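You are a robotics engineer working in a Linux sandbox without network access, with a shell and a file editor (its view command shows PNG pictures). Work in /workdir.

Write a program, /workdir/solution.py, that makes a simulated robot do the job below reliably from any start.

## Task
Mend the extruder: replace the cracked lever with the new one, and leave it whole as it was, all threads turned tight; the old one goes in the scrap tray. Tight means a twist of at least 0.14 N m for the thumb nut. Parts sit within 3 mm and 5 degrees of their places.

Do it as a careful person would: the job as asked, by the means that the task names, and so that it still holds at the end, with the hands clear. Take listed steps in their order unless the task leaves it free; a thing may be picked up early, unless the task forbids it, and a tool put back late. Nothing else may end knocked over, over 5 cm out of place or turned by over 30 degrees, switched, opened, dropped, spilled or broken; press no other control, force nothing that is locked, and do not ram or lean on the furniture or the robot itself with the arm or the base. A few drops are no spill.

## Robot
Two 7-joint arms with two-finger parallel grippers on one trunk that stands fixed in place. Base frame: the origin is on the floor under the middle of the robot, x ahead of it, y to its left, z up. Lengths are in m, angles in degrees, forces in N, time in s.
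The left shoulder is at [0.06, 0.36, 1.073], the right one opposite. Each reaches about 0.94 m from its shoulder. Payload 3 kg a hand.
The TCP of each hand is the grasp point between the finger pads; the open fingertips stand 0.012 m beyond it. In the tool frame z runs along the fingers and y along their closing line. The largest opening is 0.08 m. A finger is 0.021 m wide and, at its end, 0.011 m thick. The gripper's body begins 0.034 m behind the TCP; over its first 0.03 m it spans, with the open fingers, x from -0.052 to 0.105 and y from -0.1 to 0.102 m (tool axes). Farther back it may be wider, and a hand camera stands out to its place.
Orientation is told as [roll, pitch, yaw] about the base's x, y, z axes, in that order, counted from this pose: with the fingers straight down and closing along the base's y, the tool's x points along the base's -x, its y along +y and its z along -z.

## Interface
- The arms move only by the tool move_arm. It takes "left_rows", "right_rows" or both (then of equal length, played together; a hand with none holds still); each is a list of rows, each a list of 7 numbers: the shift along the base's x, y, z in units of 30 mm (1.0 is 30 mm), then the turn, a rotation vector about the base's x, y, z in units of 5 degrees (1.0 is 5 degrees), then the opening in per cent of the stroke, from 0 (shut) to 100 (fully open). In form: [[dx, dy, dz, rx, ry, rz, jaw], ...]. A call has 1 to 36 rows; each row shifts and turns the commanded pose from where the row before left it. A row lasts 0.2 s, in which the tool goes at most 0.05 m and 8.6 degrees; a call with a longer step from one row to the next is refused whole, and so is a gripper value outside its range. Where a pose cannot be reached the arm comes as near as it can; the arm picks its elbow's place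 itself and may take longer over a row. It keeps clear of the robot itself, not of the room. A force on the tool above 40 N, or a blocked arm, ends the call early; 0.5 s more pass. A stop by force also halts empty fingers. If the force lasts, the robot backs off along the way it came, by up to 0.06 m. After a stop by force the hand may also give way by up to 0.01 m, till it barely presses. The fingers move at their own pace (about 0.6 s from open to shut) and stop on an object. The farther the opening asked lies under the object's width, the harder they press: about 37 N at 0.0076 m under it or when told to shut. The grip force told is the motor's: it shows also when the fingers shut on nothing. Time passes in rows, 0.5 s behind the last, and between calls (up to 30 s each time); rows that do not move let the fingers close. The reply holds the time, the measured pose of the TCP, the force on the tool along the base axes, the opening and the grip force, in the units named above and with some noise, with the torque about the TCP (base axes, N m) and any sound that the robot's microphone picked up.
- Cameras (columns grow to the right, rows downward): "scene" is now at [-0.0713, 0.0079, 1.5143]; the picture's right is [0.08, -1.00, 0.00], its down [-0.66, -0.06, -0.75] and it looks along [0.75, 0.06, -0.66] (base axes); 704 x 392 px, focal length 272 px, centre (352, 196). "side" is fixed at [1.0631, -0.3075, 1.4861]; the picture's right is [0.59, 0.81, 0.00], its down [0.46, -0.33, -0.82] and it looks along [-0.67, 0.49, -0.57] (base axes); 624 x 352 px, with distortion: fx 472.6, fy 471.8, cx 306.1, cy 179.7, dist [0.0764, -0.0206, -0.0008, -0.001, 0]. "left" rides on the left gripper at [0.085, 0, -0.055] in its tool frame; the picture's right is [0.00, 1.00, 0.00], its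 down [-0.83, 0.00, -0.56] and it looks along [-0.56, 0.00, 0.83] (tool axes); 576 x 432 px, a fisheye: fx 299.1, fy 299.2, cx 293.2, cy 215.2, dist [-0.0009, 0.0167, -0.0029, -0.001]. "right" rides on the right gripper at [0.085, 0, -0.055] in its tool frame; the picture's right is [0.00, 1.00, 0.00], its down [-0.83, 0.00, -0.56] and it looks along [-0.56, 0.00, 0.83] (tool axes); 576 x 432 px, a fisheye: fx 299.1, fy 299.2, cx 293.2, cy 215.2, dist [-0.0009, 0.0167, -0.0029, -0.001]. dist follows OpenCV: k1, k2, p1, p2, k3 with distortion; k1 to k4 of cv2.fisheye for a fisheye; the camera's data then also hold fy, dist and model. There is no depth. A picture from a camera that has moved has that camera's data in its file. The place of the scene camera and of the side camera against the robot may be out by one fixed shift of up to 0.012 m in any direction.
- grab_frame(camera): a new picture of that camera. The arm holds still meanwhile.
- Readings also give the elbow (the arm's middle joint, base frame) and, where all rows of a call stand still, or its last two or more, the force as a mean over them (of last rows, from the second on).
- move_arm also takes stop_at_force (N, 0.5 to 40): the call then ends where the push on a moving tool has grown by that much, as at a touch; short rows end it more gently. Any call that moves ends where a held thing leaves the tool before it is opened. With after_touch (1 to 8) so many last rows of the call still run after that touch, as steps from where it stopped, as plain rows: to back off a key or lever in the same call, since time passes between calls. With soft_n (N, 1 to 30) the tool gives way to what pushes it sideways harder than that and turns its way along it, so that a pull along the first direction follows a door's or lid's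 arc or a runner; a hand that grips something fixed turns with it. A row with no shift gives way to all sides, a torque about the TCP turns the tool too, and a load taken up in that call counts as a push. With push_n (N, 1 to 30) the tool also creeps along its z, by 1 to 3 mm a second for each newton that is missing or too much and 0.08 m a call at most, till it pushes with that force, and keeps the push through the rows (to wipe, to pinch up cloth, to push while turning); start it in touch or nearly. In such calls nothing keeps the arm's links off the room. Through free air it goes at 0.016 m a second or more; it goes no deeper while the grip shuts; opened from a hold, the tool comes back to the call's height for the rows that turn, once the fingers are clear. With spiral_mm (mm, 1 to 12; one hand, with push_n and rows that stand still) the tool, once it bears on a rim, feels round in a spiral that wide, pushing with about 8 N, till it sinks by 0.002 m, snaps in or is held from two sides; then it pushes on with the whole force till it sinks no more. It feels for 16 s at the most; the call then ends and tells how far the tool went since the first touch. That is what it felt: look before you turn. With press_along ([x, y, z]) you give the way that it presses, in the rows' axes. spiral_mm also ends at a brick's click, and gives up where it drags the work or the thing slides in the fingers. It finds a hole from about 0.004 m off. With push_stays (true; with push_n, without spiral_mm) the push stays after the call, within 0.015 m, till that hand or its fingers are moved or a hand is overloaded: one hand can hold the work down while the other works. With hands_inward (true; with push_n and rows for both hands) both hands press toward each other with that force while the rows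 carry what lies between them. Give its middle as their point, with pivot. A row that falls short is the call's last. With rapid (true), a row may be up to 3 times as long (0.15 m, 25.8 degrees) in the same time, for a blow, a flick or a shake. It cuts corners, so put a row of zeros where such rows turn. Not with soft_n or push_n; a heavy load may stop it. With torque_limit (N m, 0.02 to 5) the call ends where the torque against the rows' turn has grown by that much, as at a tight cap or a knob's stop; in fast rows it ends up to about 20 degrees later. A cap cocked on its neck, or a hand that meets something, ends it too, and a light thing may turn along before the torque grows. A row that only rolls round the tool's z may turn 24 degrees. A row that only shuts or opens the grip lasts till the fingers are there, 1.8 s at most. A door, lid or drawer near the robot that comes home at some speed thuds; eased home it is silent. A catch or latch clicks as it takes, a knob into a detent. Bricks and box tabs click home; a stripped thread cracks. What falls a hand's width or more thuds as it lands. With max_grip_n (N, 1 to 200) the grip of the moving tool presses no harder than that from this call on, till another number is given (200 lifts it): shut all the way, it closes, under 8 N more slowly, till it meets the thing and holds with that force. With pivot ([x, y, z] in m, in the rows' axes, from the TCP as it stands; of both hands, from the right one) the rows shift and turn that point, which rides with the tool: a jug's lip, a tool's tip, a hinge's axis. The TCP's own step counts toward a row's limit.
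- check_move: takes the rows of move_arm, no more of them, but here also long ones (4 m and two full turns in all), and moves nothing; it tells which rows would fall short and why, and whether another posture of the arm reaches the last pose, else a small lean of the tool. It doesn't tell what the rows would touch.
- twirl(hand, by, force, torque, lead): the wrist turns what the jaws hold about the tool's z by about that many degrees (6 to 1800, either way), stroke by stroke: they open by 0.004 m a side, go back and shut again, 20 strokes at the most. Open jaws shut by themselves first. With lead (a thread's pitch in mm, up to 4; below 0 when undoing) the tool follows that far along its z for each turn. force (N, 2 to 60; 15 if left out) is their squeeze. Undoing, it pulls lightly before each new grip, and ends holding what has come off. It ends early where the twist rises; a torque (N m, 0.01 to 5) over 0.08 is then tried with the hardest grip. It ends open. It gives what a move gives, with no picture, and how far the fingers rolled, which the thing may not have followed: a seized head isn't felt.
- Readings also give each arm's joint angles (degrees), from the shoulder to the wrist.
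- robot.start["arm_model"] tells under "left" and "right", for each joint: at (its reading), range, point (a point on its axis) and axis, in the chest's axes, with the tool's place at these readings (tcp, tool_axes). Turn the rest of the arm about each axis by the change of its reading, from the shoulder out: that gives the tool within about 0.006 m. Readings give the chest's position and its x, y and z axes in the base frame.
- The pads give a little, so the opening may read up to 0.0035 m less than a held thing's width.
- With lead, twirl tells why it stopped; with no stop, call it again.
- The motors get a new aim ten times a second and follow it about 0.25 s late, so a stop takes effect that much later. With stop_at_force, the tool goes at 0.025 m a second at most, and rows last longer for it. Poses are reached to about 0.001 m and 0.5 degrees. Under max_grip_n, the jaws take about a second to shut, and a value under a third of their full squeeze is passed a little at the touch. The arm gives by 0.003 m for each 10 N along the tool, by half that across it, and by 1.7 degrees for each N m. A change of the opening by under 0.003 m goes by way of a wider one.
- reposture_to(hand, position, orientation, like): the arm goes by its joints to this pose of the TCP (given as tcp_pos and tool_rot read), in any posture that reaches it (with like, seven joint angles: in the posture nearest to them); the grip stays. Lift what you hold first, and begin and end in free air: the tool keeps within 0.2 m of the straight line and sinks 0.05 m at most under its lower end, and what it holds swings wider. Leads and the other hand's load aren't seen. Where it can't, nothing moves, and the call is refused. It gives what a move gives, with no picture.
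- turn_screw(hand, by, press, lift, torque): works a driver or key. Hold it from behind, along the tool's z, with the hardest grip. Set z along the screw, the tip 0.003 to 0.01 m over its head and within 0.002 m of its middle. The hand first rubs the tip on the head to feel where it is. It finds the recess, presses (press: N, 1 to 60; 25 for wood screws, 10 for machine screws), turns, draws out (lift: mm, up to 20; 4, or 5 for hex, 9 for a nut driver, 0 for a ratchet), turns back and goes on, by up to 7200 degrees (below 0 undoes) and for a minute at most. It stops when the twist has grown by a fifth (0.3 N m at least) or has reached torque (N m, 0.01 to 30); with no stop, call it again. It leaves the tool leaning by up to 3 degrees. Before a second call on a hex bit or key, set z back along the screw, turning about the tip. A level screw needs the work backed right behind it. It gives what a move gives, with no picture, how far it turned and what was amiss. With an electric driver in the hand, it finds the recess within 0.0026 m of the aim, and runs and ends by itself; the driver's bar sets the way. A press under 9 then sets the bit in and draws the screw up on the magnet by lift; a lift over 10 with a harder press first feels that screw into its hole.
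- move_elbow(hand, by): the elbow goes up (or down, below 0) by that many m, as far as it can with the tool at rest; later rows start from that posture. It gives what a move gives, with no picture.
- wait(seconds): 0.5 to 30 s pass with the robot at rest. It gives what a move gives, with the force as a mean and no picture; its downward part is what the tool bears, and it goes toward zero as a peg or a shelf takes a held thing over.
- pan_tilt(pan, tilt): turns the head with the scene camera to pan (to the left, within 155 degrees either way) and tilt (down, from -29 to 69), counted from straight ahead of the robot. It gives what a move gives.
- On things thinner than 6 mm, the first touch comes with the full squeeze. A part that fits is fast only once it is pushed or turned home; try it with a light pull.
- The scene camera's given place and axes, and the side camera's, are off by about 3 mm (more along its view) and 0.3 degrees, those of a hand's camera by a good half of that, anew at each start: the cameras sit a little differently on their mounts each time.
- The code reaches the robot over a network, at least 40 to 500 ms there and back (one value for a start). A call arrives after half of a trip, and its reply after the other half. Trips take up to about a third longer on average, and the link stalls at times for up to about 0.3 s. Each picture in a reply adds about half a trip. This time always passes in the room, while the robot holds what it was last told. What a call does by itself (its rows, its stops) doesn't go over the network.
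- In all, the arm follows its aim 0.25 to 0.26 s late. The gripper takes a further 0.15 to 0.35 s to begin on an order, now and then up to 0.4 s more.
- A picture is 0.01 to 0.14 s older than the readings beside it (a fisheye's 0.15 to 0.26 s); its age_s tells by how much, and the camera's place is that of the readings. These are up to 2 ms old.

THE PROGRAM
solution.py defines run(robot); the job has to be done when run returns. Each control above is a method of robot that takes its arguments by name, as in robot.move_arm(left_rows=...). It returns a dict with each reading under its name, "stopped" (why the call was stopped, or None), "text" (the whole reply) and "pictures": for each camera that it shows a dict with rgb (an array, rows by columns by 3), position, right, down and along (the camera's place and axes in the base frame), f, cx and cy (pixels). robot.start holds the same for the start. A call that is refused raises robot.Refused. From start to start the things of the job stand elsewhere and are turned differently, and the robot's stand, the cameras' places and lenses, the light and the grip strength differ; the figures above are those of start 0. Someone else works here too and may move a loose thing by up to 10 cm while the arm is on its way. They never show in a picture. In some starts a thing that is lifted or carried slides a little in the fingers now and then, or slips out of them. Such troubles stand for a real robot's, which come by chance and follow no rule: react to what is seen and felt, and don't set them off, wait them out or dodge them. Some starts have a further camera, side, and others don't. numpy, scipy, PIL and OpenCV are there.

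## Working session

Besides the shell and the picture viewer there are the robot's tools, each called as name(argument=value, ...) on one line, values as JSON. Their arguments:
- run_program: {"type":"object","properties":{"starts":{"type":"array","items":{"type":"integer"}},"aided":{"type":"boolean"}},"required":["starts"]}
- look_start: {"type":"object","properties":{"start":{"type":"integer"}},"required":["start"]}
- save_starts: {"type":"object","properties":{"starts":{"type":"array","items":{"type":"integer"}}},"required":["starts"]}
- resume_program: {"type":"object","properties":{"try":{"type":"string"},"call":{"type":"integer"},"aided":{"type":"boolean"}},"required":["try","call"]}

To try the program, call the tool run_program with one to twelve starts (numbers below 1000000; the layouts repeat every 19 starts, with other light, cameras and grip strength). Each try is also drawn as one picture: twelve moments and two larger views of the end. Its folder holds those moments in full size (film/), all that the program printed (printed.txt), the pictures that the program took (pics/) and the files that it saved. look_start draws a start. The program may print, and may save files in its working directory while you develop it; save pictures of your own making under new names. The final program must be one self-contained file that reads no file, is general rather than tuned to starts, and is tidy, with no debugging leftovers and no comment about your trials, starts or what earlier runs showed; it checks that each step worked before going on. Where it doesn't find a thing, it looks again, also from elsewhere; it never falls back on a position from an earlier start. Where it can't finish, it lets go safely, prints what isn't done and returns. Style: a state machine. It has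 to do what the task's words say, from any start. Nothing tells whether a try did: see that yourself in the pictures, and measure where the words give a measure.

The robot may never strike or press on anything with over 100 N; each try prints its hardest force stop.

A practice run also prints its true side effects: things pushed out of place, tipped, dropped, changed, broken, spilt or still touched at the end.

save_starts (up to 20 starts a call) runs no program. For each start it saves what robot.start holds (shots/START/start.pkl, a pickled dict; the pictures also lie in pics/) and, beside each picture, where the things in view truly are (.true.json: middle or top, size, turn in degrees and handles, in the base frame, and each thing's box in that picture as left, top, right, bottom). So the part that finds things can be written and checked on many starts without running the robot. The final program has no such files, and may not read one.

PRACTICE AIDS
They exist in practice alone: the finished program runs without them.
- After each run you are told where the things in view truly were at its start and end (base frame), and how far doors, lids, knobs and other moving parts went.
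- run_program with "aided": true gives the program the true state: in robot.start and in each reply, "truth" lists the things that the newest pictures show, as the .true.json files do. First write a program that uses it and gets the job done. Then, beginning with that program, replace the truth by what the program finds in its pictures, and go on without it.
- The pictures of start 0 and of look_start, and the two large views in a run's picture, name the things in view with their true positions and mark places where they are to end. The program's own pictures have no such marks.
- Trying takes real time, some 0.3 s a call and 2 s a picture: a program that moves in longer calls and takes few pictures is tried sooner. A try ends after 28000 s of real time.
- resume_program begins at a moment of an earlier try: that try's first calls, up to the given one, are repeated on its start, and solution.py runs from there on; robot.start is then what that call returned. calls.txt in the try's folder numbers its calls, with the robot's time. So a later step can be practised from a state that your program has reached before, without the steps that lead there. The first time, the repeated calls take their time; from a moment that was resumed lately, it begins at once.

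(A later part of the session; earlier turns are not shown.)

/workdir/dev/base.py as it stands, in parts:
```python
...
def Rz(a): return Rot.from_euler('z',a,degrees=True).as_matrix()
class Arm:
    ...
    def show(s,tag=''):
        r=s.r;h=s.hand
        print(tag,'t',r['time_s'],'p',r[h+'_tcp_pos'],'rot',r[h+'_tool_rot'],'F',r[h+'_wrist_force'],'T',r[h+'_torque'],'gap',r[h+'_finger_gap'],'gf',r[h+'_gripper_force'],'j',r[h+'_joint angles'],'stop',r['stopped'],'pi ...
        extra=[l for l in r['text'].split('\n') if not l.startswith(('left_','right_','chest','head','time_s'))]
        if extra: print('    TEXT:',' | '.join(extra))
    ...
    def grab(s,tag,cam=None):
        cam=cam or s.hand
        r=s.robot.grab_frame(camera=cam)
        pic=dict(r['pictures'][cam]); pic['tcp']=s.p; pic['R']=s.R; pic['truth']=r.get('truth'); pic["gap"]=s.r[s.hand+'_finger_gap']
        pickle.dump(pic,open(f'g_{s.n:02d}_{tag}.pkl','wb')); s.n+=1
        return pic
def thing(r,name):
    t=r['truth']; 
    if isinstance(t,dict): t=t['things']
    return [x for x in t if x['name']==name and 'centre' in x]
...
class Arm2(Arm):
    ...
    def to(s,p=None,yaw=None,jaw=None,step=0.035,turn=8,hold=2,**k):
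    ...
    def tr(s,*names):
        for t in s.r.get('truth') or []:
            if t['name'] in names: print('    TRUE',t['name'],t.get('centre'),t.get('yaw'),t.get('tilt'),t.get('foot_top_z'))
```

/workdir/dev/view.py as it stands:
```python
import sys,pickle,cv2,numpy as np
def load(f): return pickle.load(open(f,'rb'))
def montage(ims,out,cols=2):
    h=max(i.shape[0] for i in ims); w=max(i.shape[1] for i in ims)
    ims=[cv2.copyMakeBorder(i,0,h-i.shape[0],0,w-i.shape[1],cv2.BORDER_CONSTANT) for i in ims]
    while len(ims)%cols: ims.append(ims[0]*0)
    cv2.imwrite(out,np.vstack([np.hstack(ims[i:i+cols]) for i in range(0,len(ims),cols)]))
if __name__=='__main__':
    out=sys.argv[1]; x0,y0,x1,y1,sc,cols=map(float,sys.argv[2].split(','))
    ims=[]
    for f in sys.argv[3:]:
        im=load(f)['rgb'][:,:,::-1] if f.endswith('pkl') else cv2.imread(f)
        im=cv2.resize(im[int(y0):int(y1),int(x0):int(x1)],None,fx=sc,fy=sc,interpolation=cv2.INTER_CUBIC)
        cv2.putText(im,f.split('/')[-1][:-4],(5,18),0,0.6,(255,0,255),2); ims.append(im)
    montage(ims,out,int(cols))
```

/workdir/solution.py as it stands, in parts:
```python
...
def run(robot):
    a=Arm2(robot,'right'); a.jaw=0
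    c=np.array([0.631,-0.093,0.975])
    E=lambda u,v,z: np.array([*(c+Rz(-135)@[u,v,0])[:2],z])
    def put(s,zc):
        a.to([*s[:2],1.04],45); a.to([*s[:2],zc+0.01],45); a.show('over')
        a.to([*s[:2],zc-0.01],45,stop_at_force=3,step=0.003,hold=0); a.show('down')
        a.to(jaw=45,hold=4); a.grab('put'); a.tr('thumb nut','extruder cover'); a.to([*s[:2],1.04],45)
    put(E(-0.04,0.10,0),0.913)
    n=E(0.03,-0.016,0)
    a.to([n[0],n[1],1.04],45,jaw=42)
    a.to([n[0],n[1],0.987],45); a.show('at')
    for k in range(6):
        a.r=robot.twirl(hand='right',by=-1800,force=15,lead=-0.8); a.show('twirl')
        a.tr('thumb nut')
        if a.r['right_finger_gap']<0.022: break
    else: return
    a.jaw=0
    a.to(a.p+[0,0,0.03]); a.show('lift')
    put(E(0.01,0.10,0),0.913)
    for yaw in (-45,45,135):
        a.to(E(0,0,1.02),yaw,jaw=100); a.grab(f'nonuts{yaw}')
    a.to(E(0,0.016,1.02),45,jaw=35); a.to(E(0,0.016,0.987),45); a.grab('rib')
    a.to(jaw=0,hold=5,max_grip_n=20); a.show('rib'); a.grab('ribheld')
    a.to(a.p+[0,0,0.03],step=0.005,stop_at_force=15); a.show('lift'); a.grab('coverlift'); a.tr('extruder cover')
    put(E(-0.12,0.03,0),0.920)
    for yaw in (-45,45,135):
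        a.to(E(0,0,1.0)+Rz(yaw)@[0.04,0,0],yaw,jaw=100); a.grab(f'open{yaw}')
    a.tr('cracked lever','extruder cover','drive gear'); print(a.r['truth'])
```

```bash
cd /workdir; cat runs/005_start2/printed.txt | cut -c1-330 | head -60; cat runs/005_start2/calls.txt | tr '\n' ';'; python3 dev/view.py pics/a.png 120,80,470,400,1.6,3 $(ls runs/005_start2/g_*.pkl)
```

```text
over t 193.2 p [0.6504, -0.0799, 0.9907] rot [1.4, -0.5, 85.8] F [-3.5, 0.0, 1.5] T [-0.02, 0.04, -0.06] gap 0.0035 gf 44.9 j [8.0, 24.3, 19.6, 98.7, -7.9, 59.6, -55.6] stop stopped in row 3 (right hand): the force on the tool passed its limit at 43 N (the readings are from after the stop); the commanded pose is now the measured
    TEXT: right joints allow a turn about the tool's z of: [180.0, -180.0] | stops so far: 3, the hardest at 67 N | stopped in row 3 (right hand): the force on the tool passed its limit at 43 N (the readings are from after the stop); the commanded pose is now the measured one
down t 194.6 p [0.6504, -0.0797, 0.9908] rot [0.8, -0.3, 85.2] F [1.0, -0.8, -0.7] T [0.09, 0.11, -0.1] gap 0.0032 gf 44.7 j [8.2, 23.9, 19.4, 99.2, -8.3, 58.9, -54.8] stop stopped in row 2 (right hand): the force on the tool changed by as much as was asked; the commanded pose now lies on the row's line, as far along as the tool
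    TEXT: right joints allow a turn about the tool's z of: [180.0, -180.0] | stops so far: 3, the hardest at 67 N | stopped in row 2 (right hand): the force on the tool changed by as much as was asked; the commanded pose now lies on the row's line, as far along as the tool got
    TRUE extruder cover [0.631, -0.094, 0.975] -136.0 0 [0.967, 0.984]
    TRUE thumb nut [0.641, -0.061, 0.981] 33.0 0 [0.975, 0.987]
    TRUE thumb nut [0.598, -0.103, 0.979] -133.0 0 [0.973, 0.985]
at t 205.0 p [0.5986, -0.103, 0.9876] rot [0.0, 0.0, 44.9] F [-0.5, 0.1, 0.2] T [0.05, 0.01, 0.0] gap 0.0337 gf 0.1 j [12.1, 13.8, 14.1, 113.9, -4.1, 52.8, -16.6] stop None pics []
    TEXT: right joints allow a turn about the tool's z of: [140.0, -220.0] | stops so far: 3, the hardest at 67 N
twirl t 272.1 p [0.5986, -0.1023, 0.99] rot [0.1, 0.5, -116.9] F [-0.6, 0.3, 0.1] T [0.02, 0.0, 0.02] gap 0.0317 gf 0.1 j [-11.5, 16.5, 39.3, 113.9, -12.7, 53.3, -209.0] stop None pics []
    TEXT: stops so far: 3, the hardest at 67 N | fingers rolled: -920.0 | strokes: 6
    TRUE thumb nut [0.641, -0.061, 0.981] 42.0 0 [0.975, 0.987]
    TRUE thumb nut [0.598, -0.103, 0.981] 63.0 0 [0.975, 0.987]
twirl t 330.7 p [0.5982, -0.1035, 0.9964] rot [-0.4, 0.2, -135.1] F [-0.1, -0.3, -0.3] T [0.01, 0.01, 0.0] gap 0.0195 gf 11.7 j [-7.8, 15.2, 35.2, 113.4, -10.2, 54.3, -192.5] stop it has come off its thread and is still held pics []
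    TEXT: stops so far: 3, the hardest at 67 N | fingers rolled: -700.0 | strokes: 5 | stopped: it has come off its thread and is still held
    TRUE thumb nut [0.641, -0.061, 0.981] 42.0 0 [0.975, 0.987]
    TRUE thumb nut [0.598, -0.103, 0.988] 44.0 1 [0.981, 0.994]
lift t 332.3 p [0.5981, -0.1032, 1.0265] rot [-0.4, 0.2, -135.1] F [1.0, -0.2, -0.5] T [0.0, -0.01, -0.03] gap 0.0189 gf 44.5 j [-8.4, 12.9, 35.8, 111.5, -8.4, 58.1, -193.7] stop None pics []
    TEXT: right joints allow a turn about the tool's z of: [320.0, -40.0] | stops so far: 3, the hardest at 67 N
over t 340.4 p [0.6999, -0.172, 0.949] rot [1.6, -0.9, 45.0] F [0.5, 0.2, 0.4] T [0.0, 0.04, -0.04] gap 0.0189 gf 44.2 j [6.4, 28.0, 11.0, 98.3, -4.1, 54.1, -26.5] stop stopped in row 6 (right hand): the force on the tool passed its limit at 42 N (the readings are from after the stop); the commanded pose is now the measured one 
    TEXT: right joints allow a turn about the tool's z of: [160.0, -210.0] | stops so far: 4, the hardest at 67 N | stopped in row 6 (right hand): the force on the tool passed its limit at 42 N (the readings are from after the stop); the commanded pose is now the measured one
down t 341.9 p [0.7005, -0.1723, 0.9498] rot [0.9, -0.7, 45.2] F [1.2, -0.3, 1.9] T [0.13, 0.09, -0.02] gap 0.0189 gf 44.4 j [6.8, 28.0, 10.7, 98.3, -4.9, 54.1, -26.1] stop stopped in row 2 (right hand): the force on the tool changed by as much as was asked; the commanded pose now lies on the row's line, as far along as the tool
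    TEXT: right joints allow a turn about the tool's z of: [170.0, -210.0] | stops so far: 4, the hardest at 67 N | stopped in row 2 (right hand): the force on the tool changed by as much as was asked; the commanded pose now lies on the row's line, as far along as the tool got
    TRUE extruder cover [0.63, -0.093, 0.975] -135.0 0 [0.967, 0.984]
    TRUE thumb nut [0.641, -0.061, 0.981] 42.0 0 [0.975, 0.987]
    TRUE thumb nut [0.7, -0.173, 0.906] -136.0 0 [0.9, 0.912]
rib t 370.5 p [0.6413, -0.1038, 0.9879] rot [-0.1, -0.2, 44.9] F [-2.5, 2.2, 0.6] T [-0.01, 0.01, 0.0] gap 0.011 gf 19.2 j [12.6, 19.9, 12.4, 104.9, -5.2, 55.5, -17.7] stop None pics []
    TEXT: right joints allow a turn about the tool's z of: [140.0, -220.0] | stops so far: 4, the hardest at 67 N
lift t 373.4 p [0.6409, -0.1027, 0.9936] rot [-0.1, 0.4, 45.0] F [-0.8, 1.9, 0.0] T [0.02, 0.02, 0.06] gap 0.011 gf 19.4 j [12.7, 19.8, 12.4, 104.0, -5.3, 57.0, -17.7] stop stopped in row 5 (right hand): the force on the tool changed by as much as was asked; the commanded pose now lies on the row's line, as far along as the tool
    TEXT: right joints allow a turn about the tool's z of: [140.0, -220.0] | stops so far: 4, the hardest at 67 N | stopped in row 5 (right hand): the force on the tool changed by as much as was asked; the commanded pose now lies on the row's line, as far along as the tool got
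    TRUE extruder cover [0.631, -0.093, 0.98] -135.0 6 [0.967, 0.993]
over t 376.9 p [0.6556, -0.0886, 0.9909] rot [0.7, 1.7, 45.6] F [-4.0, -0.3, -0.2] T [0.03, 0.1, -0.05] gap 0.011 gf 19.4 j [13.6, 24.1, 12.5, 97.7, -5.8, 60.7, -17.6] stop stopped in row 2 (right hand): the force on the tool passed its limit at 40 N (the readings are from after the stop); the commanded pose is now the measured 
    TEXT: right joints allow a turn about the tool's z of: [140.0, -220.0] | stops so far: 6, the hardest at 67 N | stopped in row 2 (right hand): the force on the tool passed its limit at 40 N (the readings are from after the stop); the commanded pose is now the measured one
down t 378.3 p [0.6558, -0.0887, 0.9912] rot [0.6, 1.8, 45.4] F [-2.1, -1.1, 0.1] T [0.07, 0.01, 0.04] gap 0.011 gf 19.4 j [13.7, 24.2, 12.5, 97.5, -5.9, 60.9, -17.3] stop stopped in row 2 (right hand): the force on the tool changed by as much as was asked; the commanded pose now lies on the row's line, as far along as the tool 
    TEXT: right joints allow a turn about the tool's z of: [140.0, -220.0] | stops so far: 6, the hardest at 67 N | stopped in row 2 (right hand): the force on the tool changed by as much as was asked; the commanded pose now lies on the row's line, as far along as the tool got
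    TRUE extruder cover [0.631, -0.093, 0.975] -134.0 0 [0.967, 0.984]
    TRUE thumb nut [0.641, -0.061, 0.981] 35.0 0 [0.975, 0.987]
    TRUE thumb nut [0.7, -0.173, 0.906] -136.0 0 [0.9, 0.912]
    TRUE extruder cover [0.631, -0.093, 0.975] -134.0 0 [0.967, 0.984]
    TRUE drive gear [0.628, -0.09, 0.96] -135.0 0 [0.954, 0.966]
    TRUE cracked lever [0.627, -0.115, 0.96] -135.0 0 [0.954, 0.966]
[{'name': 'new lever', 'centre': [0.719, 0.044, 0.906], 'size': [0.091, 0.019, 0.012], 'yaw': -66.0, 'tilt': 0, 'foot_top_z': [0.9, 0.912]}, {'name': 'extruder cover', 'centre': [0.631, -0.093, 0.975], 'size': [0.08, 0.056, 0.017], 'yaw': -134.0, 'tilt': 0, 'foot_top_z': [0.967, 0.984]}, {'name': 'drive gear', 'centre': [0.628, 
1 2.8 s move_arm;2 4.6 s move_arm;3 6.1 s move_arm;4 6.4 s grab_frame;5 78.9 s twirl;6 79.1 s grab_frame;7 160.3 s twirl;8 160.5 s grab_frame;9 185.1 s twirl;10 185.3 s grab_frame;11 188.0 s twirl;12 188.2 s grab_frame;13 189.8 s move_arm;14 191.4 s move_arm;15 193.2 s move_arm;16 194.6 s move_arm;17 197.0 s move_arm;18 197.6 s grab_frame;19 200.5 s move_arm;20 203.2 s move_arm;21 205.0 s move_arm;22 272.1 s twirl;23 330.7 s twirl;24 332.3 s move_arm;25 338.4 s move_arm;26 340.4 s move_arm;27 341.9 s move_arm;28 344.3 s move_arm;29 344.8 s grab_frame;30 347.1 s move_arm;31 350.9 s move_arm;32 351.6 s grab_frame;33 355.5 s move_arm;34 356.1 s grab_frame;35 360.2 s move_arm;36 360.6 s grab_frame;37 364.8 s move_arm;38 366.4 s move_arm;39 366.9 s grab_frame;40 370.5 s move_arm;41 371.1 s grab_frame;42 373.4 s move_arm;43 373.9 s grab_frame;44 375.5 s move_arm;45 376.9 s move_arm;46 378.3 s move_arm;47 380.6 s move_arm;48 381.2 s grab_frame;49 383.6 s move_arm;50 387.3 s move_arm;51 387.9 s grab_frame;52 391.9 s move_arm;53 392.5 s grab_frame;54 396.5 s move_arm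;55 397.0 s grab_frame;
```

View /workdir/pics/a.png

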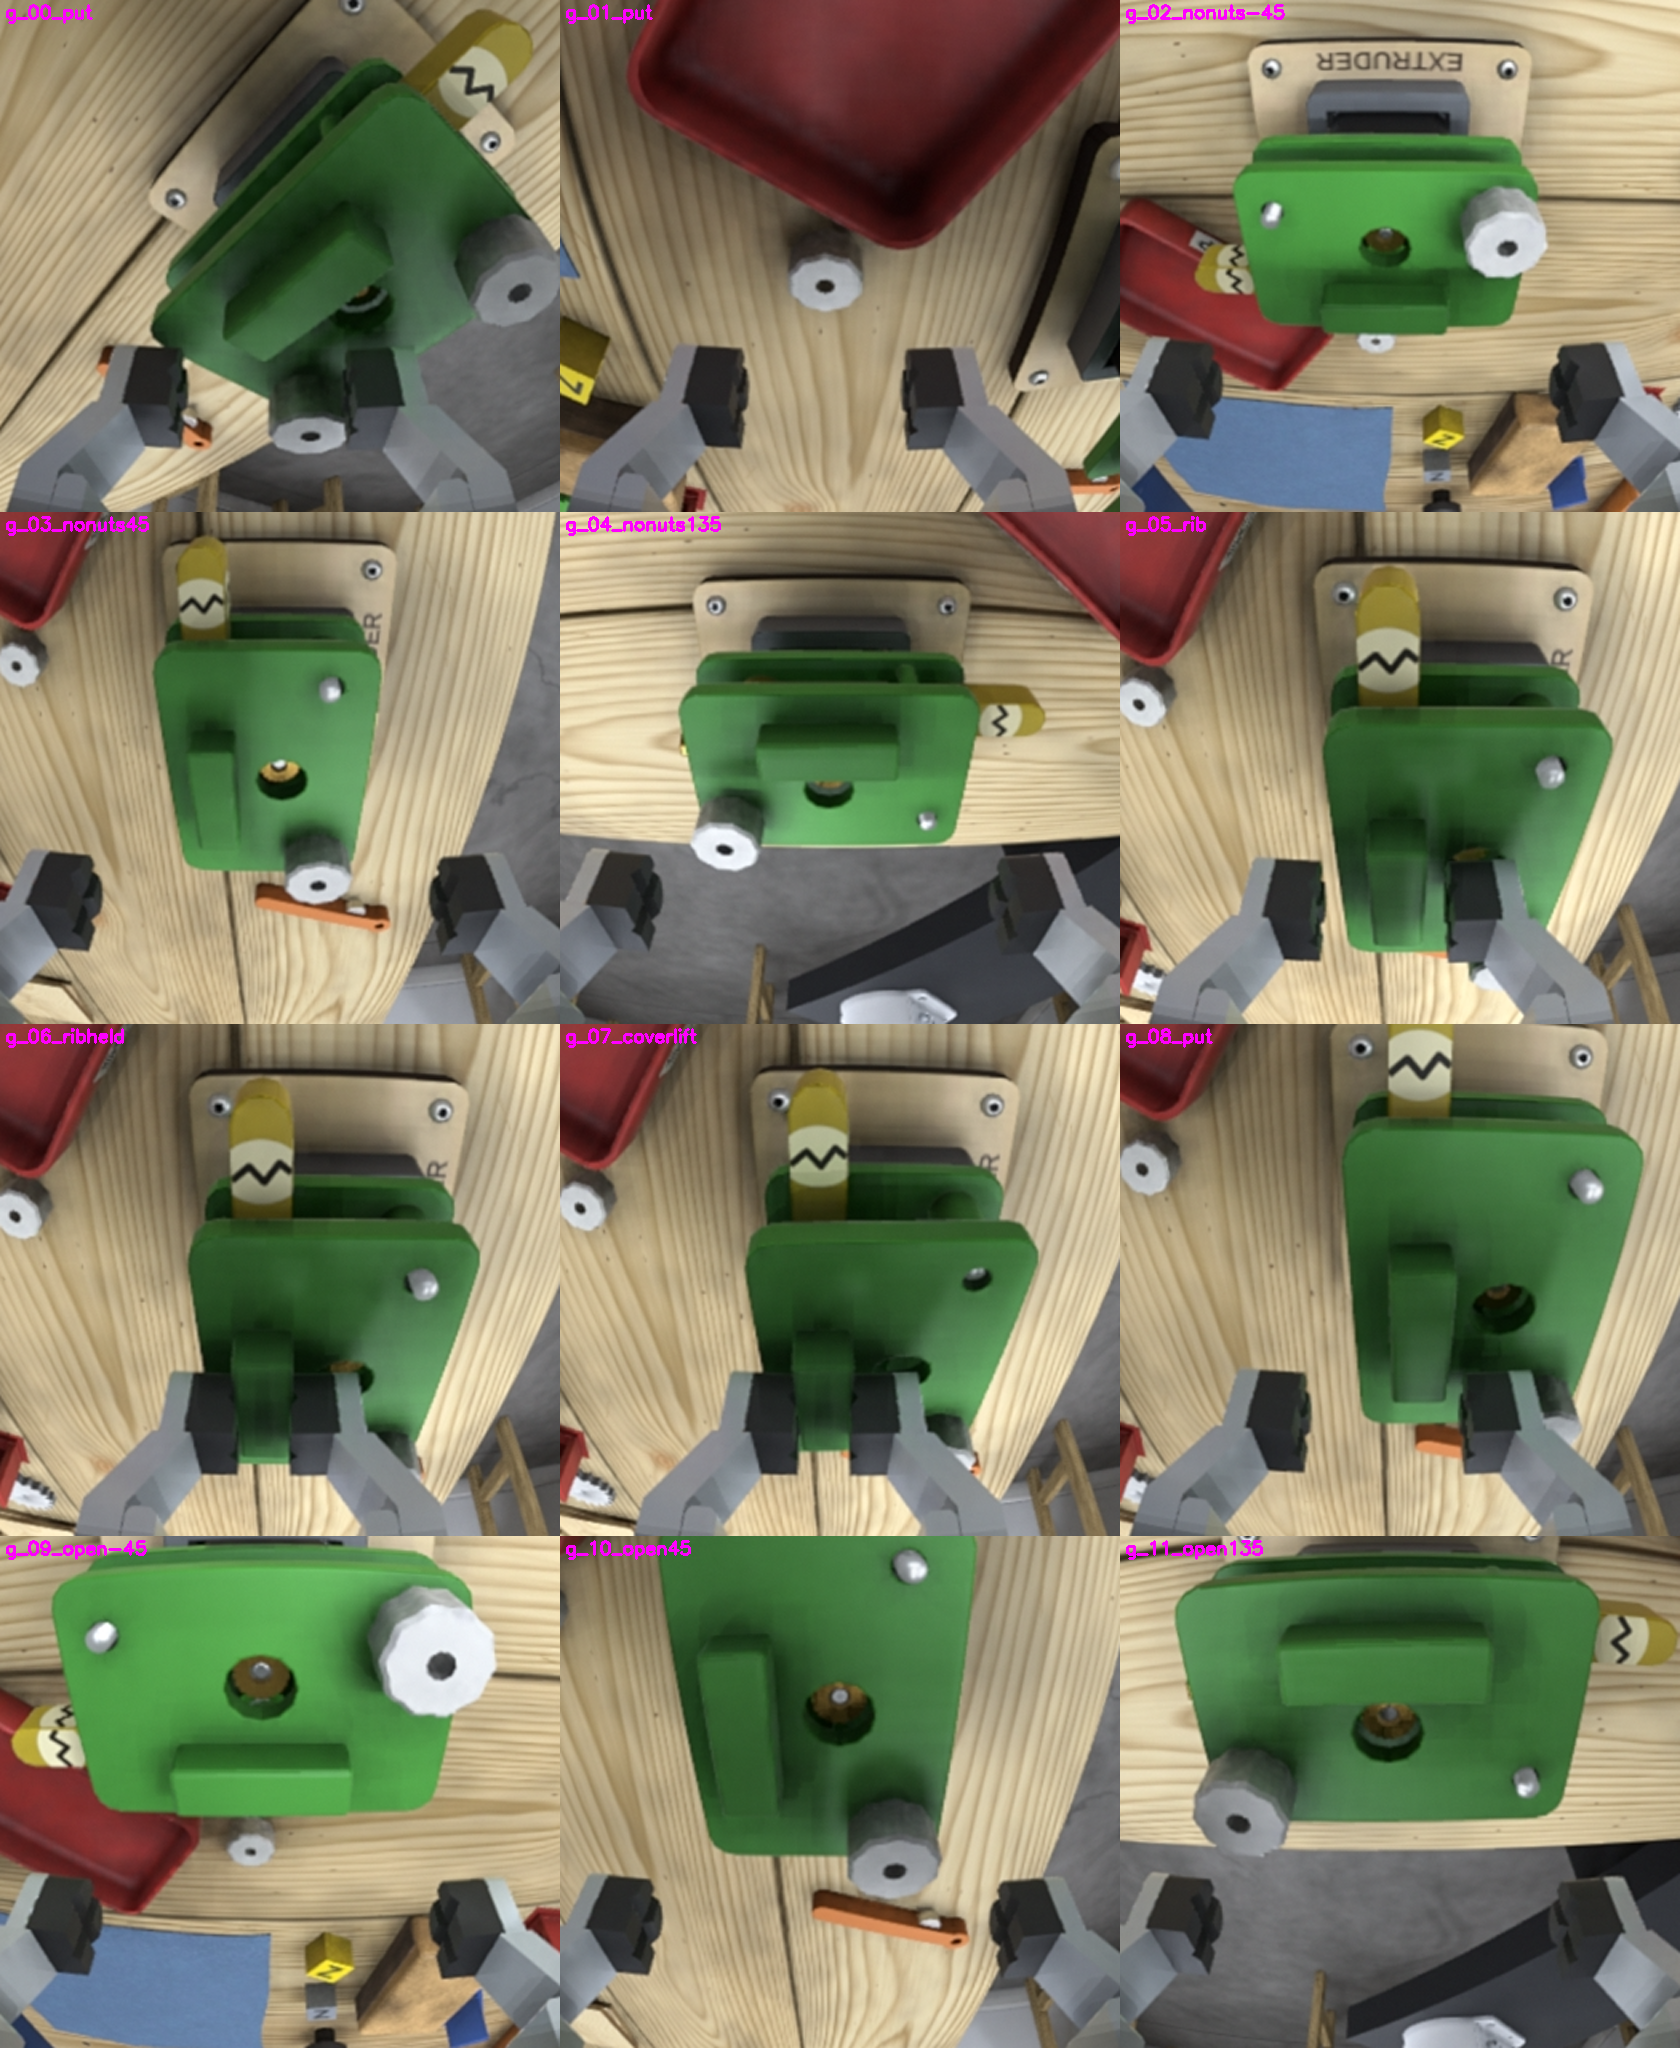

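```bash
cd /workdir; cat > dev/lay.py <<'EOF'
import json,glob,numpy as np,math
def things(i):
    out={}
    for f in glob.glob(f'shots/{i}/pics/*.true.json'):
        for t in json.load(open(f))['things']:
            if 'centre' in t: out[(t['name'],tuple(t['centre']))]=t
    return list(out.values())
if __name__=='__main__':
  for i in range(19):
    T=things(i); c=np.array([t for t in T if t['name']=='extruder cover'][0]['centre'][:2]); s=''
    M=np.array([[-1,-1],[1,-1]])/2**.5
    for n in ('new lever','scrap tray'):
        for t in T:
            if t['name']==n:
                p=np.array(t['centre'][:2]); s+=f" | {n} uv {np.round(M@(p-c),3)} rel {(t['yaw']+135+180)%360-180:.0f} dL {np.hypot(*(p-[.06,.36])):.2f} dR {np.hypot(*(p-[.06,-.36])):.2f}"
    print(i,c,f"dL {np.hypot(*(c-[.06,.36])):.2f} dR {np.hypot(*(c-[.06,-.36])):.2f}",s)
EOF
python3 dev/lay.py
cat > dev/e4.py <<'EOF'
def run(robot):
    a=Arm2(robot,'left')
    c=np.array(thing(robot.start,'extruder cover')[0]['centre'])
    E=lambda u,v,z: np.array([*(c+Rz(-135)@[u,v,0])[:2],z])
    def put(s,zc,yaw):
        a.to([*s[:2],1.04],yaw); a.to([*s[:2],zc+0.012],yaw); a.show('over')
        a.to([*s[:2],zc-0.01],yaw,stop_at_force=3,step=0.003,hold=0); a.show('down')
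        a.to(jaw=45,hold=4); a.grab('put'); a.tr('thumb nut','extruder cover'); a.to([*s[:2],1.04],yaw)
    for u,spot in ((-0.03,E(-0.12,-0.045,0)),(0.03,E(-0.12,-0.0,0))):
        n=E(u,-0.016,0)
        a.to([n[0],n[1],1.04],45,jaw=42)
        a.to([n[0],n[1],0.987],45); a.show('at')
        for k in range(6):
            a.r=robot.twirl(hand='left',by=-1800,force=15,lead=-0.8); a.show('twirl')
            a.tr('thumb nut')
            if a.r['left_finger_gap']<0.022: break
        else: return
        a.jaw=0
        a.to(a.p+[0,0,0.03]); a.show('lift'); a.grab('nutheld')
        put(spot,0.913,-135)
    for yaw in (-135,-45,45):
        a.to(E(0,0,1.02),yaw,jaw=100); a.grab(f'nonuts{yaw}')
    a.to(E(0,0.016,1.02),45,jaw=35); a.to(E(0,0.016,0.987),45); a.grab('rib')
    a.to(jaw=0,hold=5,max_grip_n=20); a.show('rib'); a.grab('ribheld')
    a.to(a.p+[0,0,0.03],step=0.005,stop_at_force=15); a.show('lift'); a.grab('coverlift'); a.tr('extruder cover')
    if a.r['stopped']: return
    put(E(-0.19,0.0,0),0.920,45)
    for yaw in (45,-45,-135,-210):
        a.to(E(0,0,1.0)+Rz(yaw)@[0.0,0,0],yaw,jaw=100); a.grab(f'open{yaw}')
        a.to(E(0,0,1.0)+Rz(yaw)@[0.07,0,0],yaw,jaw=100); a.grab(f'opentop{yaw}')
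    a.tr('cracked lever','extruder cover','drive gear')
EOF
cat dev/base.py dev/e4.py > solution.py
```

```text
0 [0.666 0.083] dL 0.67 dR 0.75  | new lever uv [ 0.169 -0.029] rel -33 dL 0.60 dR 0.58 | scrap tray uv [0.136 0.067] rel 3 dL 0.70 dR 0.63
1 [0.631 0.048] dL 0.65 dR 0.70  | new lever uv [ 0.093 -0.023] rel 43 dL 0.61 dR 0.61 | scrap tray uv [0.079 0.133] rel 7 dL 0.76 dR 0.66
2 [ 0.631 -0.093] dL 0.73 dR 0.63  | new lever uv [-0.159 -0.035] rel 69 dL 0.73 dR 0.77 | scrap tray uv [0.094 0.083] rel -34 dL 0.81 dR 0.58
3 [0.595 0.013] dL 0.64 dR 0.65  | new lever uv [ 0.127 -0.052] rel -2 dL 0.57 dR 0.52 | scrap tray uv [0.125 0.062] rel -145 dL 0.69 dR 0.55
4 [ 0.631 -0.023] dL 0.69 dR 0.66  | new lever uv [ 0.097 -0.037] rel -116 dL 0.64 dR 0.56 | scrap tray uv [0.083 0.124] rel -1 dL 0.80 dR 0.63
5 [0.737 0.013] dL 0.76 dR 0.77  | new lever uv [-0.093  0.041] rel -62 dL 0.83 dR 0.87 | scrap tray uv [0.083 0.128] rel -7 dL 0.87 dR 0.74
6 [ 0.595 -0.058] dL 0.68 dR 0.61  | new lever uv [ 0.156 -0.025] rel 91 dL 0.65 dR 0.46 | scrap tray uv [0.071 0.081] rel -3 dL 0.75 dR 0.58
7 [0.631 0.119] dL 0.62 dR 0.75  | new lever uv [-0.006  0.107] rel 92 dL 0.72 dR 0.77 | scrap tray uv [0.131 0.012] rel 126 dL 0.60 dR 0.62
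8 [0.666 0.084] dL 0.67 dR 0.75  | new lever uv [ 0.16  -0.001] rel 133 dL 0.63 dR 0.59
9 [0.631 0.048] dL 0.65 dR 0.70  | new lever uv [-0.013 -0.086] rel 27 dL 0.57 dR 0.71 | scrap tray uv [0.081 0.092] rel -8 dL 0.72 dR 0.65
10 [0.701 0.048] dL 0.71 dR 0.76  | new lever uv [-0.141 -0.016] rel 135 dL 0.76 dR 0.90 | scrap tray uv [0.051 0.105] rel -173 dL 0.80 dR 0.74
11 [0.595 0.013] dL 0.64 dR 0.65  | new lever uv [-0.087 -0.008] rel 91 dL 0.65 dR 0.74 | scrap tray uv [0.123 0.014] rel -142 dL 0.64 dR 0.53
12 [ 0.56  -0.023] dL 0.63 dR 0.60  | new lever uv [-0.129 -0.004] rel -170 dL 0.66 dR 0.73 | scrap tray uv [0.13  0.117] rel -4 dL 0.74 dR 0.52
13 [0.701 0.048] dL 0.71 dR 0.76  | new lever uv [-0.059 -0.08 ] rel 169 dL 0.66 dR 0.80 | scrap tray uv [0.112 0.108] rel -118 dL 0.79 dR 0.69
14 [0.595 0.013] dL 0.64 dR 0.65  | new lever uv [-0.132 -0.025] rel 166 dL 0.65 dR 0.78 | scrap tray uv [0.093 0.12 ] rel 18 dL 0.74 dR 0.60
15 [0.631 0.119] dL 0.62 dR 0.75  | new lever uv [ 0.146 -0.03 ] rel 55 dL 0.55 dR 0.60 | scrap tray uv [0.081 0.111] rel 133 dL 0.70 dR 0.68
16 [0.701 0.048] dL 0.71 dR 0.76  | new lever uv [ 0.18  -0.009] rel -130 dL 0.67 dR 0.58 | scrap tray uv [0.139 0.105] rel 7 dL 0.78 dR 0.66
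17 [ 0.631 -0.023] dL 0.69 dR 0.66  | new lever uv [ 0.071 -0.074] rel -136 dL 0.60 dR 0.58 | scrap tray uv [0.124 0.078] rel 11 dL 0.75 dR 0.57
18 [0.56  0.048] dL 0.59 dR 0.65  | new lever uv [ 0.111 -0.05 ] rel 117 dL 0.52 dR 0.53 | scrap tray uv [0.085 0.106] rel 4 dL 0.68 dR 0.58
```

run_program(starts=[0], aided=true)

```text
start 0: the program ran to its end; ended at 343 s after 59 calls; force stops 0; side effects: none; picture: runs/006_start0/film.png
truly, at the start (base frame, m): new lever middle [0.526, -0.016, 0.906], turned -168.0 degrees; extruder cover middle [0.666, 0.083, 0.975], turned -135.0 degrees; thumb nut middle [0.676, 0.116, 0.979], turned -135.0 degrees; thumb nut middle [0.634, 0.074, 0.979], turned -135.0 degrees; cracked lever middle [0.663, 0.061, 0.96], turned -135.0 degrees; scrap tray top [0.617, -0.061, 0.904], turned -132.0 degrees; scrap tray middle [0.617, -0.061, 0.911], turned -132.0 degrees; cleaning cloth middle [0.796, -0.191, 0.901]; printed cube middle [0.831, -0.032, 0.91], turned 13.0 degrees
truly, at the end (base frame, m): new lever middle [0.526, -0.016, 0.906], turned -168.0 degrees; extruder cover middle [0.79, 0.228, 0.908], turned -135.0 degrees; drive gear middle [0.663, 0.086, 0.96], turned -135.0 degrees; thumb nut middle [0.719, 0.199, 0.906], turned 45.0 degrees; thumb nut middle [0.752, 0.168, 0.906], turned 45.0 degrees; cracked lever middle [0.663, 0.061, 0.96], turned -135.0 degrees; scrap tray top [0.617, -0.061, 0.904], turned -132.0 degrees; scrap tray middle [0.617, -0.061, 0.911], turned -132.0 degrees; printed cube middle [0.831, -0.032, 0.91], turned 13.0 degrees; sanding block middle [0.898, -0.007, 0.915], turned -55.0 degrees; printed cube middle [0.873, -0.074, 0.91], turned 50.0 degrees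; printed bracket middle [0.937, 0.06, 0.92], turned -61.0 degrees; cleaning cloth middle [0.796, -0.191, 0.901]; printed gear middle [0.986, 0.11, 0.904], turned -135.0 degrees; printed bracket middle [0.997, -0.028, 0.92], turned -24.0 degrees; printed knob middle [0.937, -0.124, 0.913], turned 87.0 degrees
[-0.01, -0.02, -0.01] gap 0.0193 gf 36.7 j [-24.2, 56.5, 58.0, 81.0, -48.8, 69.6, -96.0] stop stopped in row 4 (left hand): the force on the tool changed by as much as was asked; the commanded pose now lies on the row's line, as far along as the tool got pics []
    TEXT: left joints allow a turn about the tool's z of: [120.0, -230.0] | stopped in row 4 (left hand): the force on the tool changed by as much as was asked; the commanded pose now lies on the row's line, as far along as the tool got
    TRUE extruder cover [0.667, 0.083, 0.975] -135.0 0 [0.967, 0.984]
    TRUE thumb nut [0.719, 0.199, 0.906] 45.0 0 [0.9, 0.912]
    TRUE thumb nut [0.752, 0.168, 0.906] 45.0 0 [0.9, 0.912]
rib t 312.1 p [0.676, 0.0724, 0.9865] rot [0.3, 0.0, 45.0] F [-5.2, 2.9, 0.9] T [0.08, 0.0, 0.0] gap 0.0112 gf 17.8 j [-4.3, 32.6, 36.1, 91.9, -21.0, 62.7, 82.2] stop None pics []
    TEXT: left joints allow a turn about the tool's z of: [310.0, -40.0]
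lift t 314.4 p [0.6765, 0.0725, 1.0163] rot [0.1, 0.0, 45.0] F [-0.3, -0.7, 0.2] T [0.02, 0.0, 0.0] gap 0.0112 gf 17.5 j [-4.5, 30.7, 36.5, 90.1, -19.5, 65.8, 81.3] stop None pics []
    TEXT: left joints allow a turn about the tool's z of: [310.0, -40.0]
    TRUE extruder cover [0.668, 0.083, 1.006] -135.0 1 [0.997, 1.015]
over t 318.4 p [0.8012, 0.2184, 0.9319] rot [-0.1, 0.0, 44.8] F [-0.2, 0.3, -0.2] T [-0.02, 0.0, -0.02] gap 0.0112 gf 17.9 j [-9.0, 50.3, 30.7, 69.1, -25.2, 66.9, 67.0] stop None pics []
    TEXT: left joints allow a turn about the tool's z of: [290.0, -60.0]
down t 320.4 p [0.7994, 0.2168, 0.9194] rot [-0.1, -0.1, 44.8] F [-0.9, 0.3, 0.9] T [-0.01, -0.03, 0.01] gap 0.0112 gf 17.8 j [-8.9, 50.7, 30.2, 70.2, -25.4, 65.3, 67.3] stop stopped in row 7 (left hand): the force on the tool changed by as much as was asked; the commanded pose now lies on the row's line, as far along as the tool got pics []
    TEXT: left joints allow a turn about the tool's z of: [290.0, -60.0] | stopped in row 7 (left hand): the force on the tool changed by as much as was asked; the commanded pose now lies on the row's line, as far along as the tool got
    TRUE extruder cover [0.79, 0.228, 0.908] -135.0 0 [0.9, 0.917]
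    TRUE thumb nut [0.719, 0.199, 0.906] 45.0 0 [0.9, 0.912]
    TRUE thumb nut [0.752, 0.168, 0.906] 45.0 0 [0.9, 0.912]
    TRUE extruder cover [0.79, 0.228, 0.908] -135.0 0 [0.9, 0.917]
    TRUE drive gear [0.663, 0.086, 0.96] -135.0 0 [0.954, 0.966]
    TRUE cracked lever [0.663, 0.061, 0.96] -135.0 0 [0.954, 0.966]
```

```bash
cd /workdir; d=$(ls -d runs/* | tail -1); grep -v "TEXT: left joints allow" $d/printed.txt | cut -c1-300 | head -60; cat $d/calls.txt | tr '\n' ';'; python3 dev/view.py pics/a.png 120,60,470,380,1.8,3 $(ls $d/g_*open*.pkl $d/g_*coverlift*.pkl)
```

```text
at t 4.2 p [0.6772, 0.1171, 0.9881] rot [-0.1, -0.2, 44.9] F [-0.3, -0.3, -0.1] T [0.0, 0.04, 0.03] gap 0.0331 gf 0.1 j [13.4, 24.5, 9.3, 97.6, -4.7, 58.1, 69.3] stop None pics []
twirl t 73.6 p [0.6759, 0.1164, 0.9893] rot [0.1, -0.4, 75.2] F [0.1, -0.2, -0.8] T [-0.03, 0.02, -0.01] gap 0.0316 gf 0.0 j [23.6, 24.2, -2.3, 97.4, 0.7, 58.6, 96.4] stop None pics []
    TEXT: fingers rolled: -751.0 | strokes: 6
    TRUE thumb nut [0.676, 0.116, 0.981] -104.0 0 [0.975, 0.987]
    TRUE thumb nut [0.634, 0.074, 0.979] -135.0 0 [0.973, 0.985]
twirl t 132.8 p [0.6763, 0.116, 0.9953] rot [0.4, 0.4, 85.3] F [-0.3, -0.1, 0.5] T [0.0, 0.02, 0.02] gap 0.0195 gf 12.7 j [26.2, 24.0, -5.5, 96.9, 3.2, 59.5, 104.8] stop it has come off its thread and is still held pics []
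    TEXT: fingers rolled: -730.0 | strokes: 5 | stopped: it has come off its thread and is still held
    TRUE thumb nut [0.676, 0.116, 0.987] -95.0 0 [0.981, 0.993]
    TRUE thumb nut [0.634, 0.074, 0.979] -135.0 0 [0.973, 0.985]
lift t 134.0 p [0.677, 0.116, 1.0255] rot [0.4, 0.5, 85.3] F [0.6, -0.1, 0.4] T [0.05, -0.03, 0.01] gap 0.0192 gf 37.1 j [26.3, 22.5, -5.6, 94.6, 3.0, 63.3, 105.0] stop None pics []
over t 142.5 p [0.7191, 0.199, 0.9243] rot [-0.2, 0.2, -134.9] F [0.5, -0.1, 0.5] T [0.04, 0.04, -0.01] gap 0.0192 gf 37.1 j [-3.0, 33.1, 19.7, 95.6, -13.6, 53.6, -113.1] stop None pics []
down t 144.2 p [0.7196, 0.1984, 0.9141] rot [0.2, -0.1, -134.9] F [0.3, -0.7, 2.0] T [0.02, 0.02, -0.06] gap 0.0192 gf 37.1 j [-3.1, 34.0, 19.7, 95.9, -13.6, 52.3, -113.1] stop stopped in row 6 (left hand): the force on the tool changed by as much as was asked; the commanded pose now lies on the row
    TRUE extruder cover [0.666, 0.083, 0.975] -135.0 0 [0.967, 0.984]
    TRUE thumb nut [0.719, 0.199, 0.906] 45.0 0 [0.9, 0.912]
    TRUE thumb nut [0.634, 0.074, 0.979] -135.0 0 [0.973, 0.985]
at t 155.7 p [0.6335, 0.0718, 0.9883] rot [0.3, 0.0, 45.1] F [1.2, -0.4, 0.1] T [-0.02, 0.01, 0.03] gap 0.034 gf 0.0 j [7.4, 22.1, 21.6, 102.7, -9.6, 57.3, 77.9] stop None pics []
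twirl t 230.3 p [0.6336, 0.0736, 0.9922] rot [-0.5, 0.4, 64.8] F [-0.4, 0.7, -0.6] T [-0.03, 0.0, 0.0] gap 0.0315 gf 0.1 j [7.0, 21.3, 21.6, 103.5, -8.8, 56.4, 96.9] stop None pics []
    TEXT: fingers rolled: -920.0 | strokes: 6
    TRUE thumb nut [0.719, 0.199, 0.906] 45.0 0 [0.9, 0.912]
    TRUE thumb nut [0.634, 0.074, 0.981] 65.0 0 [0.975, 0.987]
twirl t 283.1 p [0.6338, 0.0737, 1.0007] rot [0.2, 0.5, 64.7] F [-0.4, 0.4, -0.6] T [0.07, -0.01, -0.02] gap 0.0192 gf 13.8 j [-8.6, 24.9, 39.8, 101.9, -17.5, 59.9, 102.2] stop it has come off its thread and is still held pics []
    TEXT: fingers rolled: -540.0 | strokes: 4 | stopped: it has come off its thread and is still held
    TRUE thumb nut [0.719, 0.199, 0.906] 45.0 0 [0.9, 0.912]
    TRUE thumb nut [0.634, 0.074, 0.987] -116.0 0 [0.981, 0.993]
lift t 284.3 p [0.6331, 0.0741, 1.0311] rot [0.1, 0.5, 64.7] F [0.1, -0.5, -0.2] T [0.03, -0.02, 0.01] gap 0.0193 gf 36.7 j [-8.9, 22.7, 40.3, 100.0, -15.6, 63.3, 101.1] stop None pics []
over t 292.2 p [0.7512, 0.1678, 0.9248] rot [0.0, -0.2, -135.1] F [0.2, 0.0, -0.5] T [0.01, -0.01, 0.03] gap 0.0193 gf 36.6 j [-24.5, 56.2, 58.4, 81.0, -48.7, 70.0, -96.0] stop None pics []
down t 293.6 p [0.7517, 0.1678, 0.9205] rot [-0.1, -0.2, -135.1] F [0.2, -0.7, -0.3] T [-0.01, -0.02, -0.01] gap 0.0193 gf 36.7 j [-24.2, 56.5, 58.0, 81.0, -48.8, 69.6, -96.0] stop stopped in row 4 (left hand): the force on the tool changed by as much as was asked; the commanded pose now lies on the
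    TRUE extruder cover [0.667, 0.083, 0.975] -135.0 0 [0.967, 0.984]
    TRUE thumb nut [0.719, 0.199, 0.906] 45.0 0 [0.9, 0.912]
    TRUE thumb nut [0.752, 0.168, 0.906] 45.0 0 [0.9, 0.912]
rib t 312.1 p [0.676, 0.0724, 0.9865] rot [0.3, 0.0, 45.0] F [-5.2, 2.9, 0.9] T [0.08, 0.0, 0.0] gap 0.0112 gf 17.8 j [-4.3, 32.6, 36.1, 91.9, -21.0, 62.7, 82.2] stop None pics []
lift t 314.4 p [0.6765, 0.0725, 1.0163] rot [0.1, 0.0, 45.0] F [-0.3, -0.7, 0.2] T [0.02, 0.0, 0.0] gap 0.0112 gf 17.5 j [-4.5, 30.7, 36.5, 90.1, -19.5, 65.8, 81.3] stop None pics []
    TRUE extruder cover [0.668, 0.083, 1.006] -135.0 1 [0.997, 1.015]
over t 318.4 p [0.8012, 0.2184, 0.9319] rot [-0.1, 0.0, 44.8] F [-0.2, 0.3, -0.2] T [-0.02, 0.0, -0.02] gap 0.0112 gf 17.9 j [-9.0, 50.3, 30.7, 69.1, -25.2, 66.9, 67.0] stop None pics []
down t 320.4 p [0.7994, 0.2168, 0.9194] rot [-0.1, -0.1, 44.8] F [-0.9, 0.3, 0.9] T [-0.01, -0.03, 0.01] gap 0.0112 gf 17.8 j [-8.9, 50.7, 30.2, 70.2, -25.4, 65.3, 67.3] stop stopped in row 7 (left hand): the force on the tool changed by as much as was asked; the commanded pose now lies on the row's
    TRUE extruder cover [0.79, 0.228, 0.908] -135.0 0 [0.9, 0.917]
    TRUE thumb nut [0.719, 0.199, 0.906] 45.0 0 [0.9, 0.912]
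    TRUE thumb nut [0.752, 0.168, 0.906] 45.0 0 [0.9, 0.912]
    TRUE extruder cover [0.79, 0.228, 0.908] -135.0 0 [0.9, 0.917]
    TRUE drive gear [0.663, 0.086, 0.96] -135.0 0 [0.954, 0.966]
    TRUE cracked lever [0.663, 0.061, 0.96] -135.0 0 [0.954, 0.966]
1 2.8 s move_arm;2 4.2 s move_arm;3 73.6 s twirl;4 132.8 s twirl;5 134.0 s move_arm;6 134.1 s grab_frame;7 140.7 s move_arm;8 142.5 s move_arm;9 144.2 s move_arm;10 146.2 s move_arm;11 146.3 s grab_frame;12 148.1 s move_arm;13 154.3 s move_arm;14 155.7 s move_arm;15 230.3 s twirl;16 283.1 s twirl;17 284.3 s move_arm;18 284.4 s grab_frame;19 290.4 s move_arm;20 292.2 s move_arm;21 293.6 s move_arm;22 295.5 s move_arm;23 295.6 s grab_frame;24 297.4 s move_arm;25 299.2 s move_arm;26 299.3 s grab_frame;27 302.7 s move_arm;28 302.8 s grab_frame;29 306.2 s move_arm;30 306.3 s grab_frame;31 308.0 s move_arm;32 309.2 s move_arm;33 309.2 s grab_frame;34 312.1 s move_arm;35 312.1 s grab_frame;36 314.4 s move_arm;37 314.4 s grab_frame;38 316.7 s move_arm;39 318.4 s move_arm;40 320.4 s move_arm;41 322.4 s move_arm;42 322.4 s grab_frame;43 324.3 s move_arm;44 326.4 s move_arm;45 326.5 s grab_frame;46 327.9 s move_arm;47 328.0 s grab_frame;48 331.5 s move_arm;49 331.5 s grab_frame;50 333.0 s move_arm;51 333.0 s grab_frame;52 336.4 s move_arm;53 336.5 s grab_frame;54 337.9 s move_arm;55 338.0 s grab_frame;56 341.0 s move_arm;57 341.1 s grab_frame;58 342.5 s move_arm;59 342.6 s grab_frame;
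```

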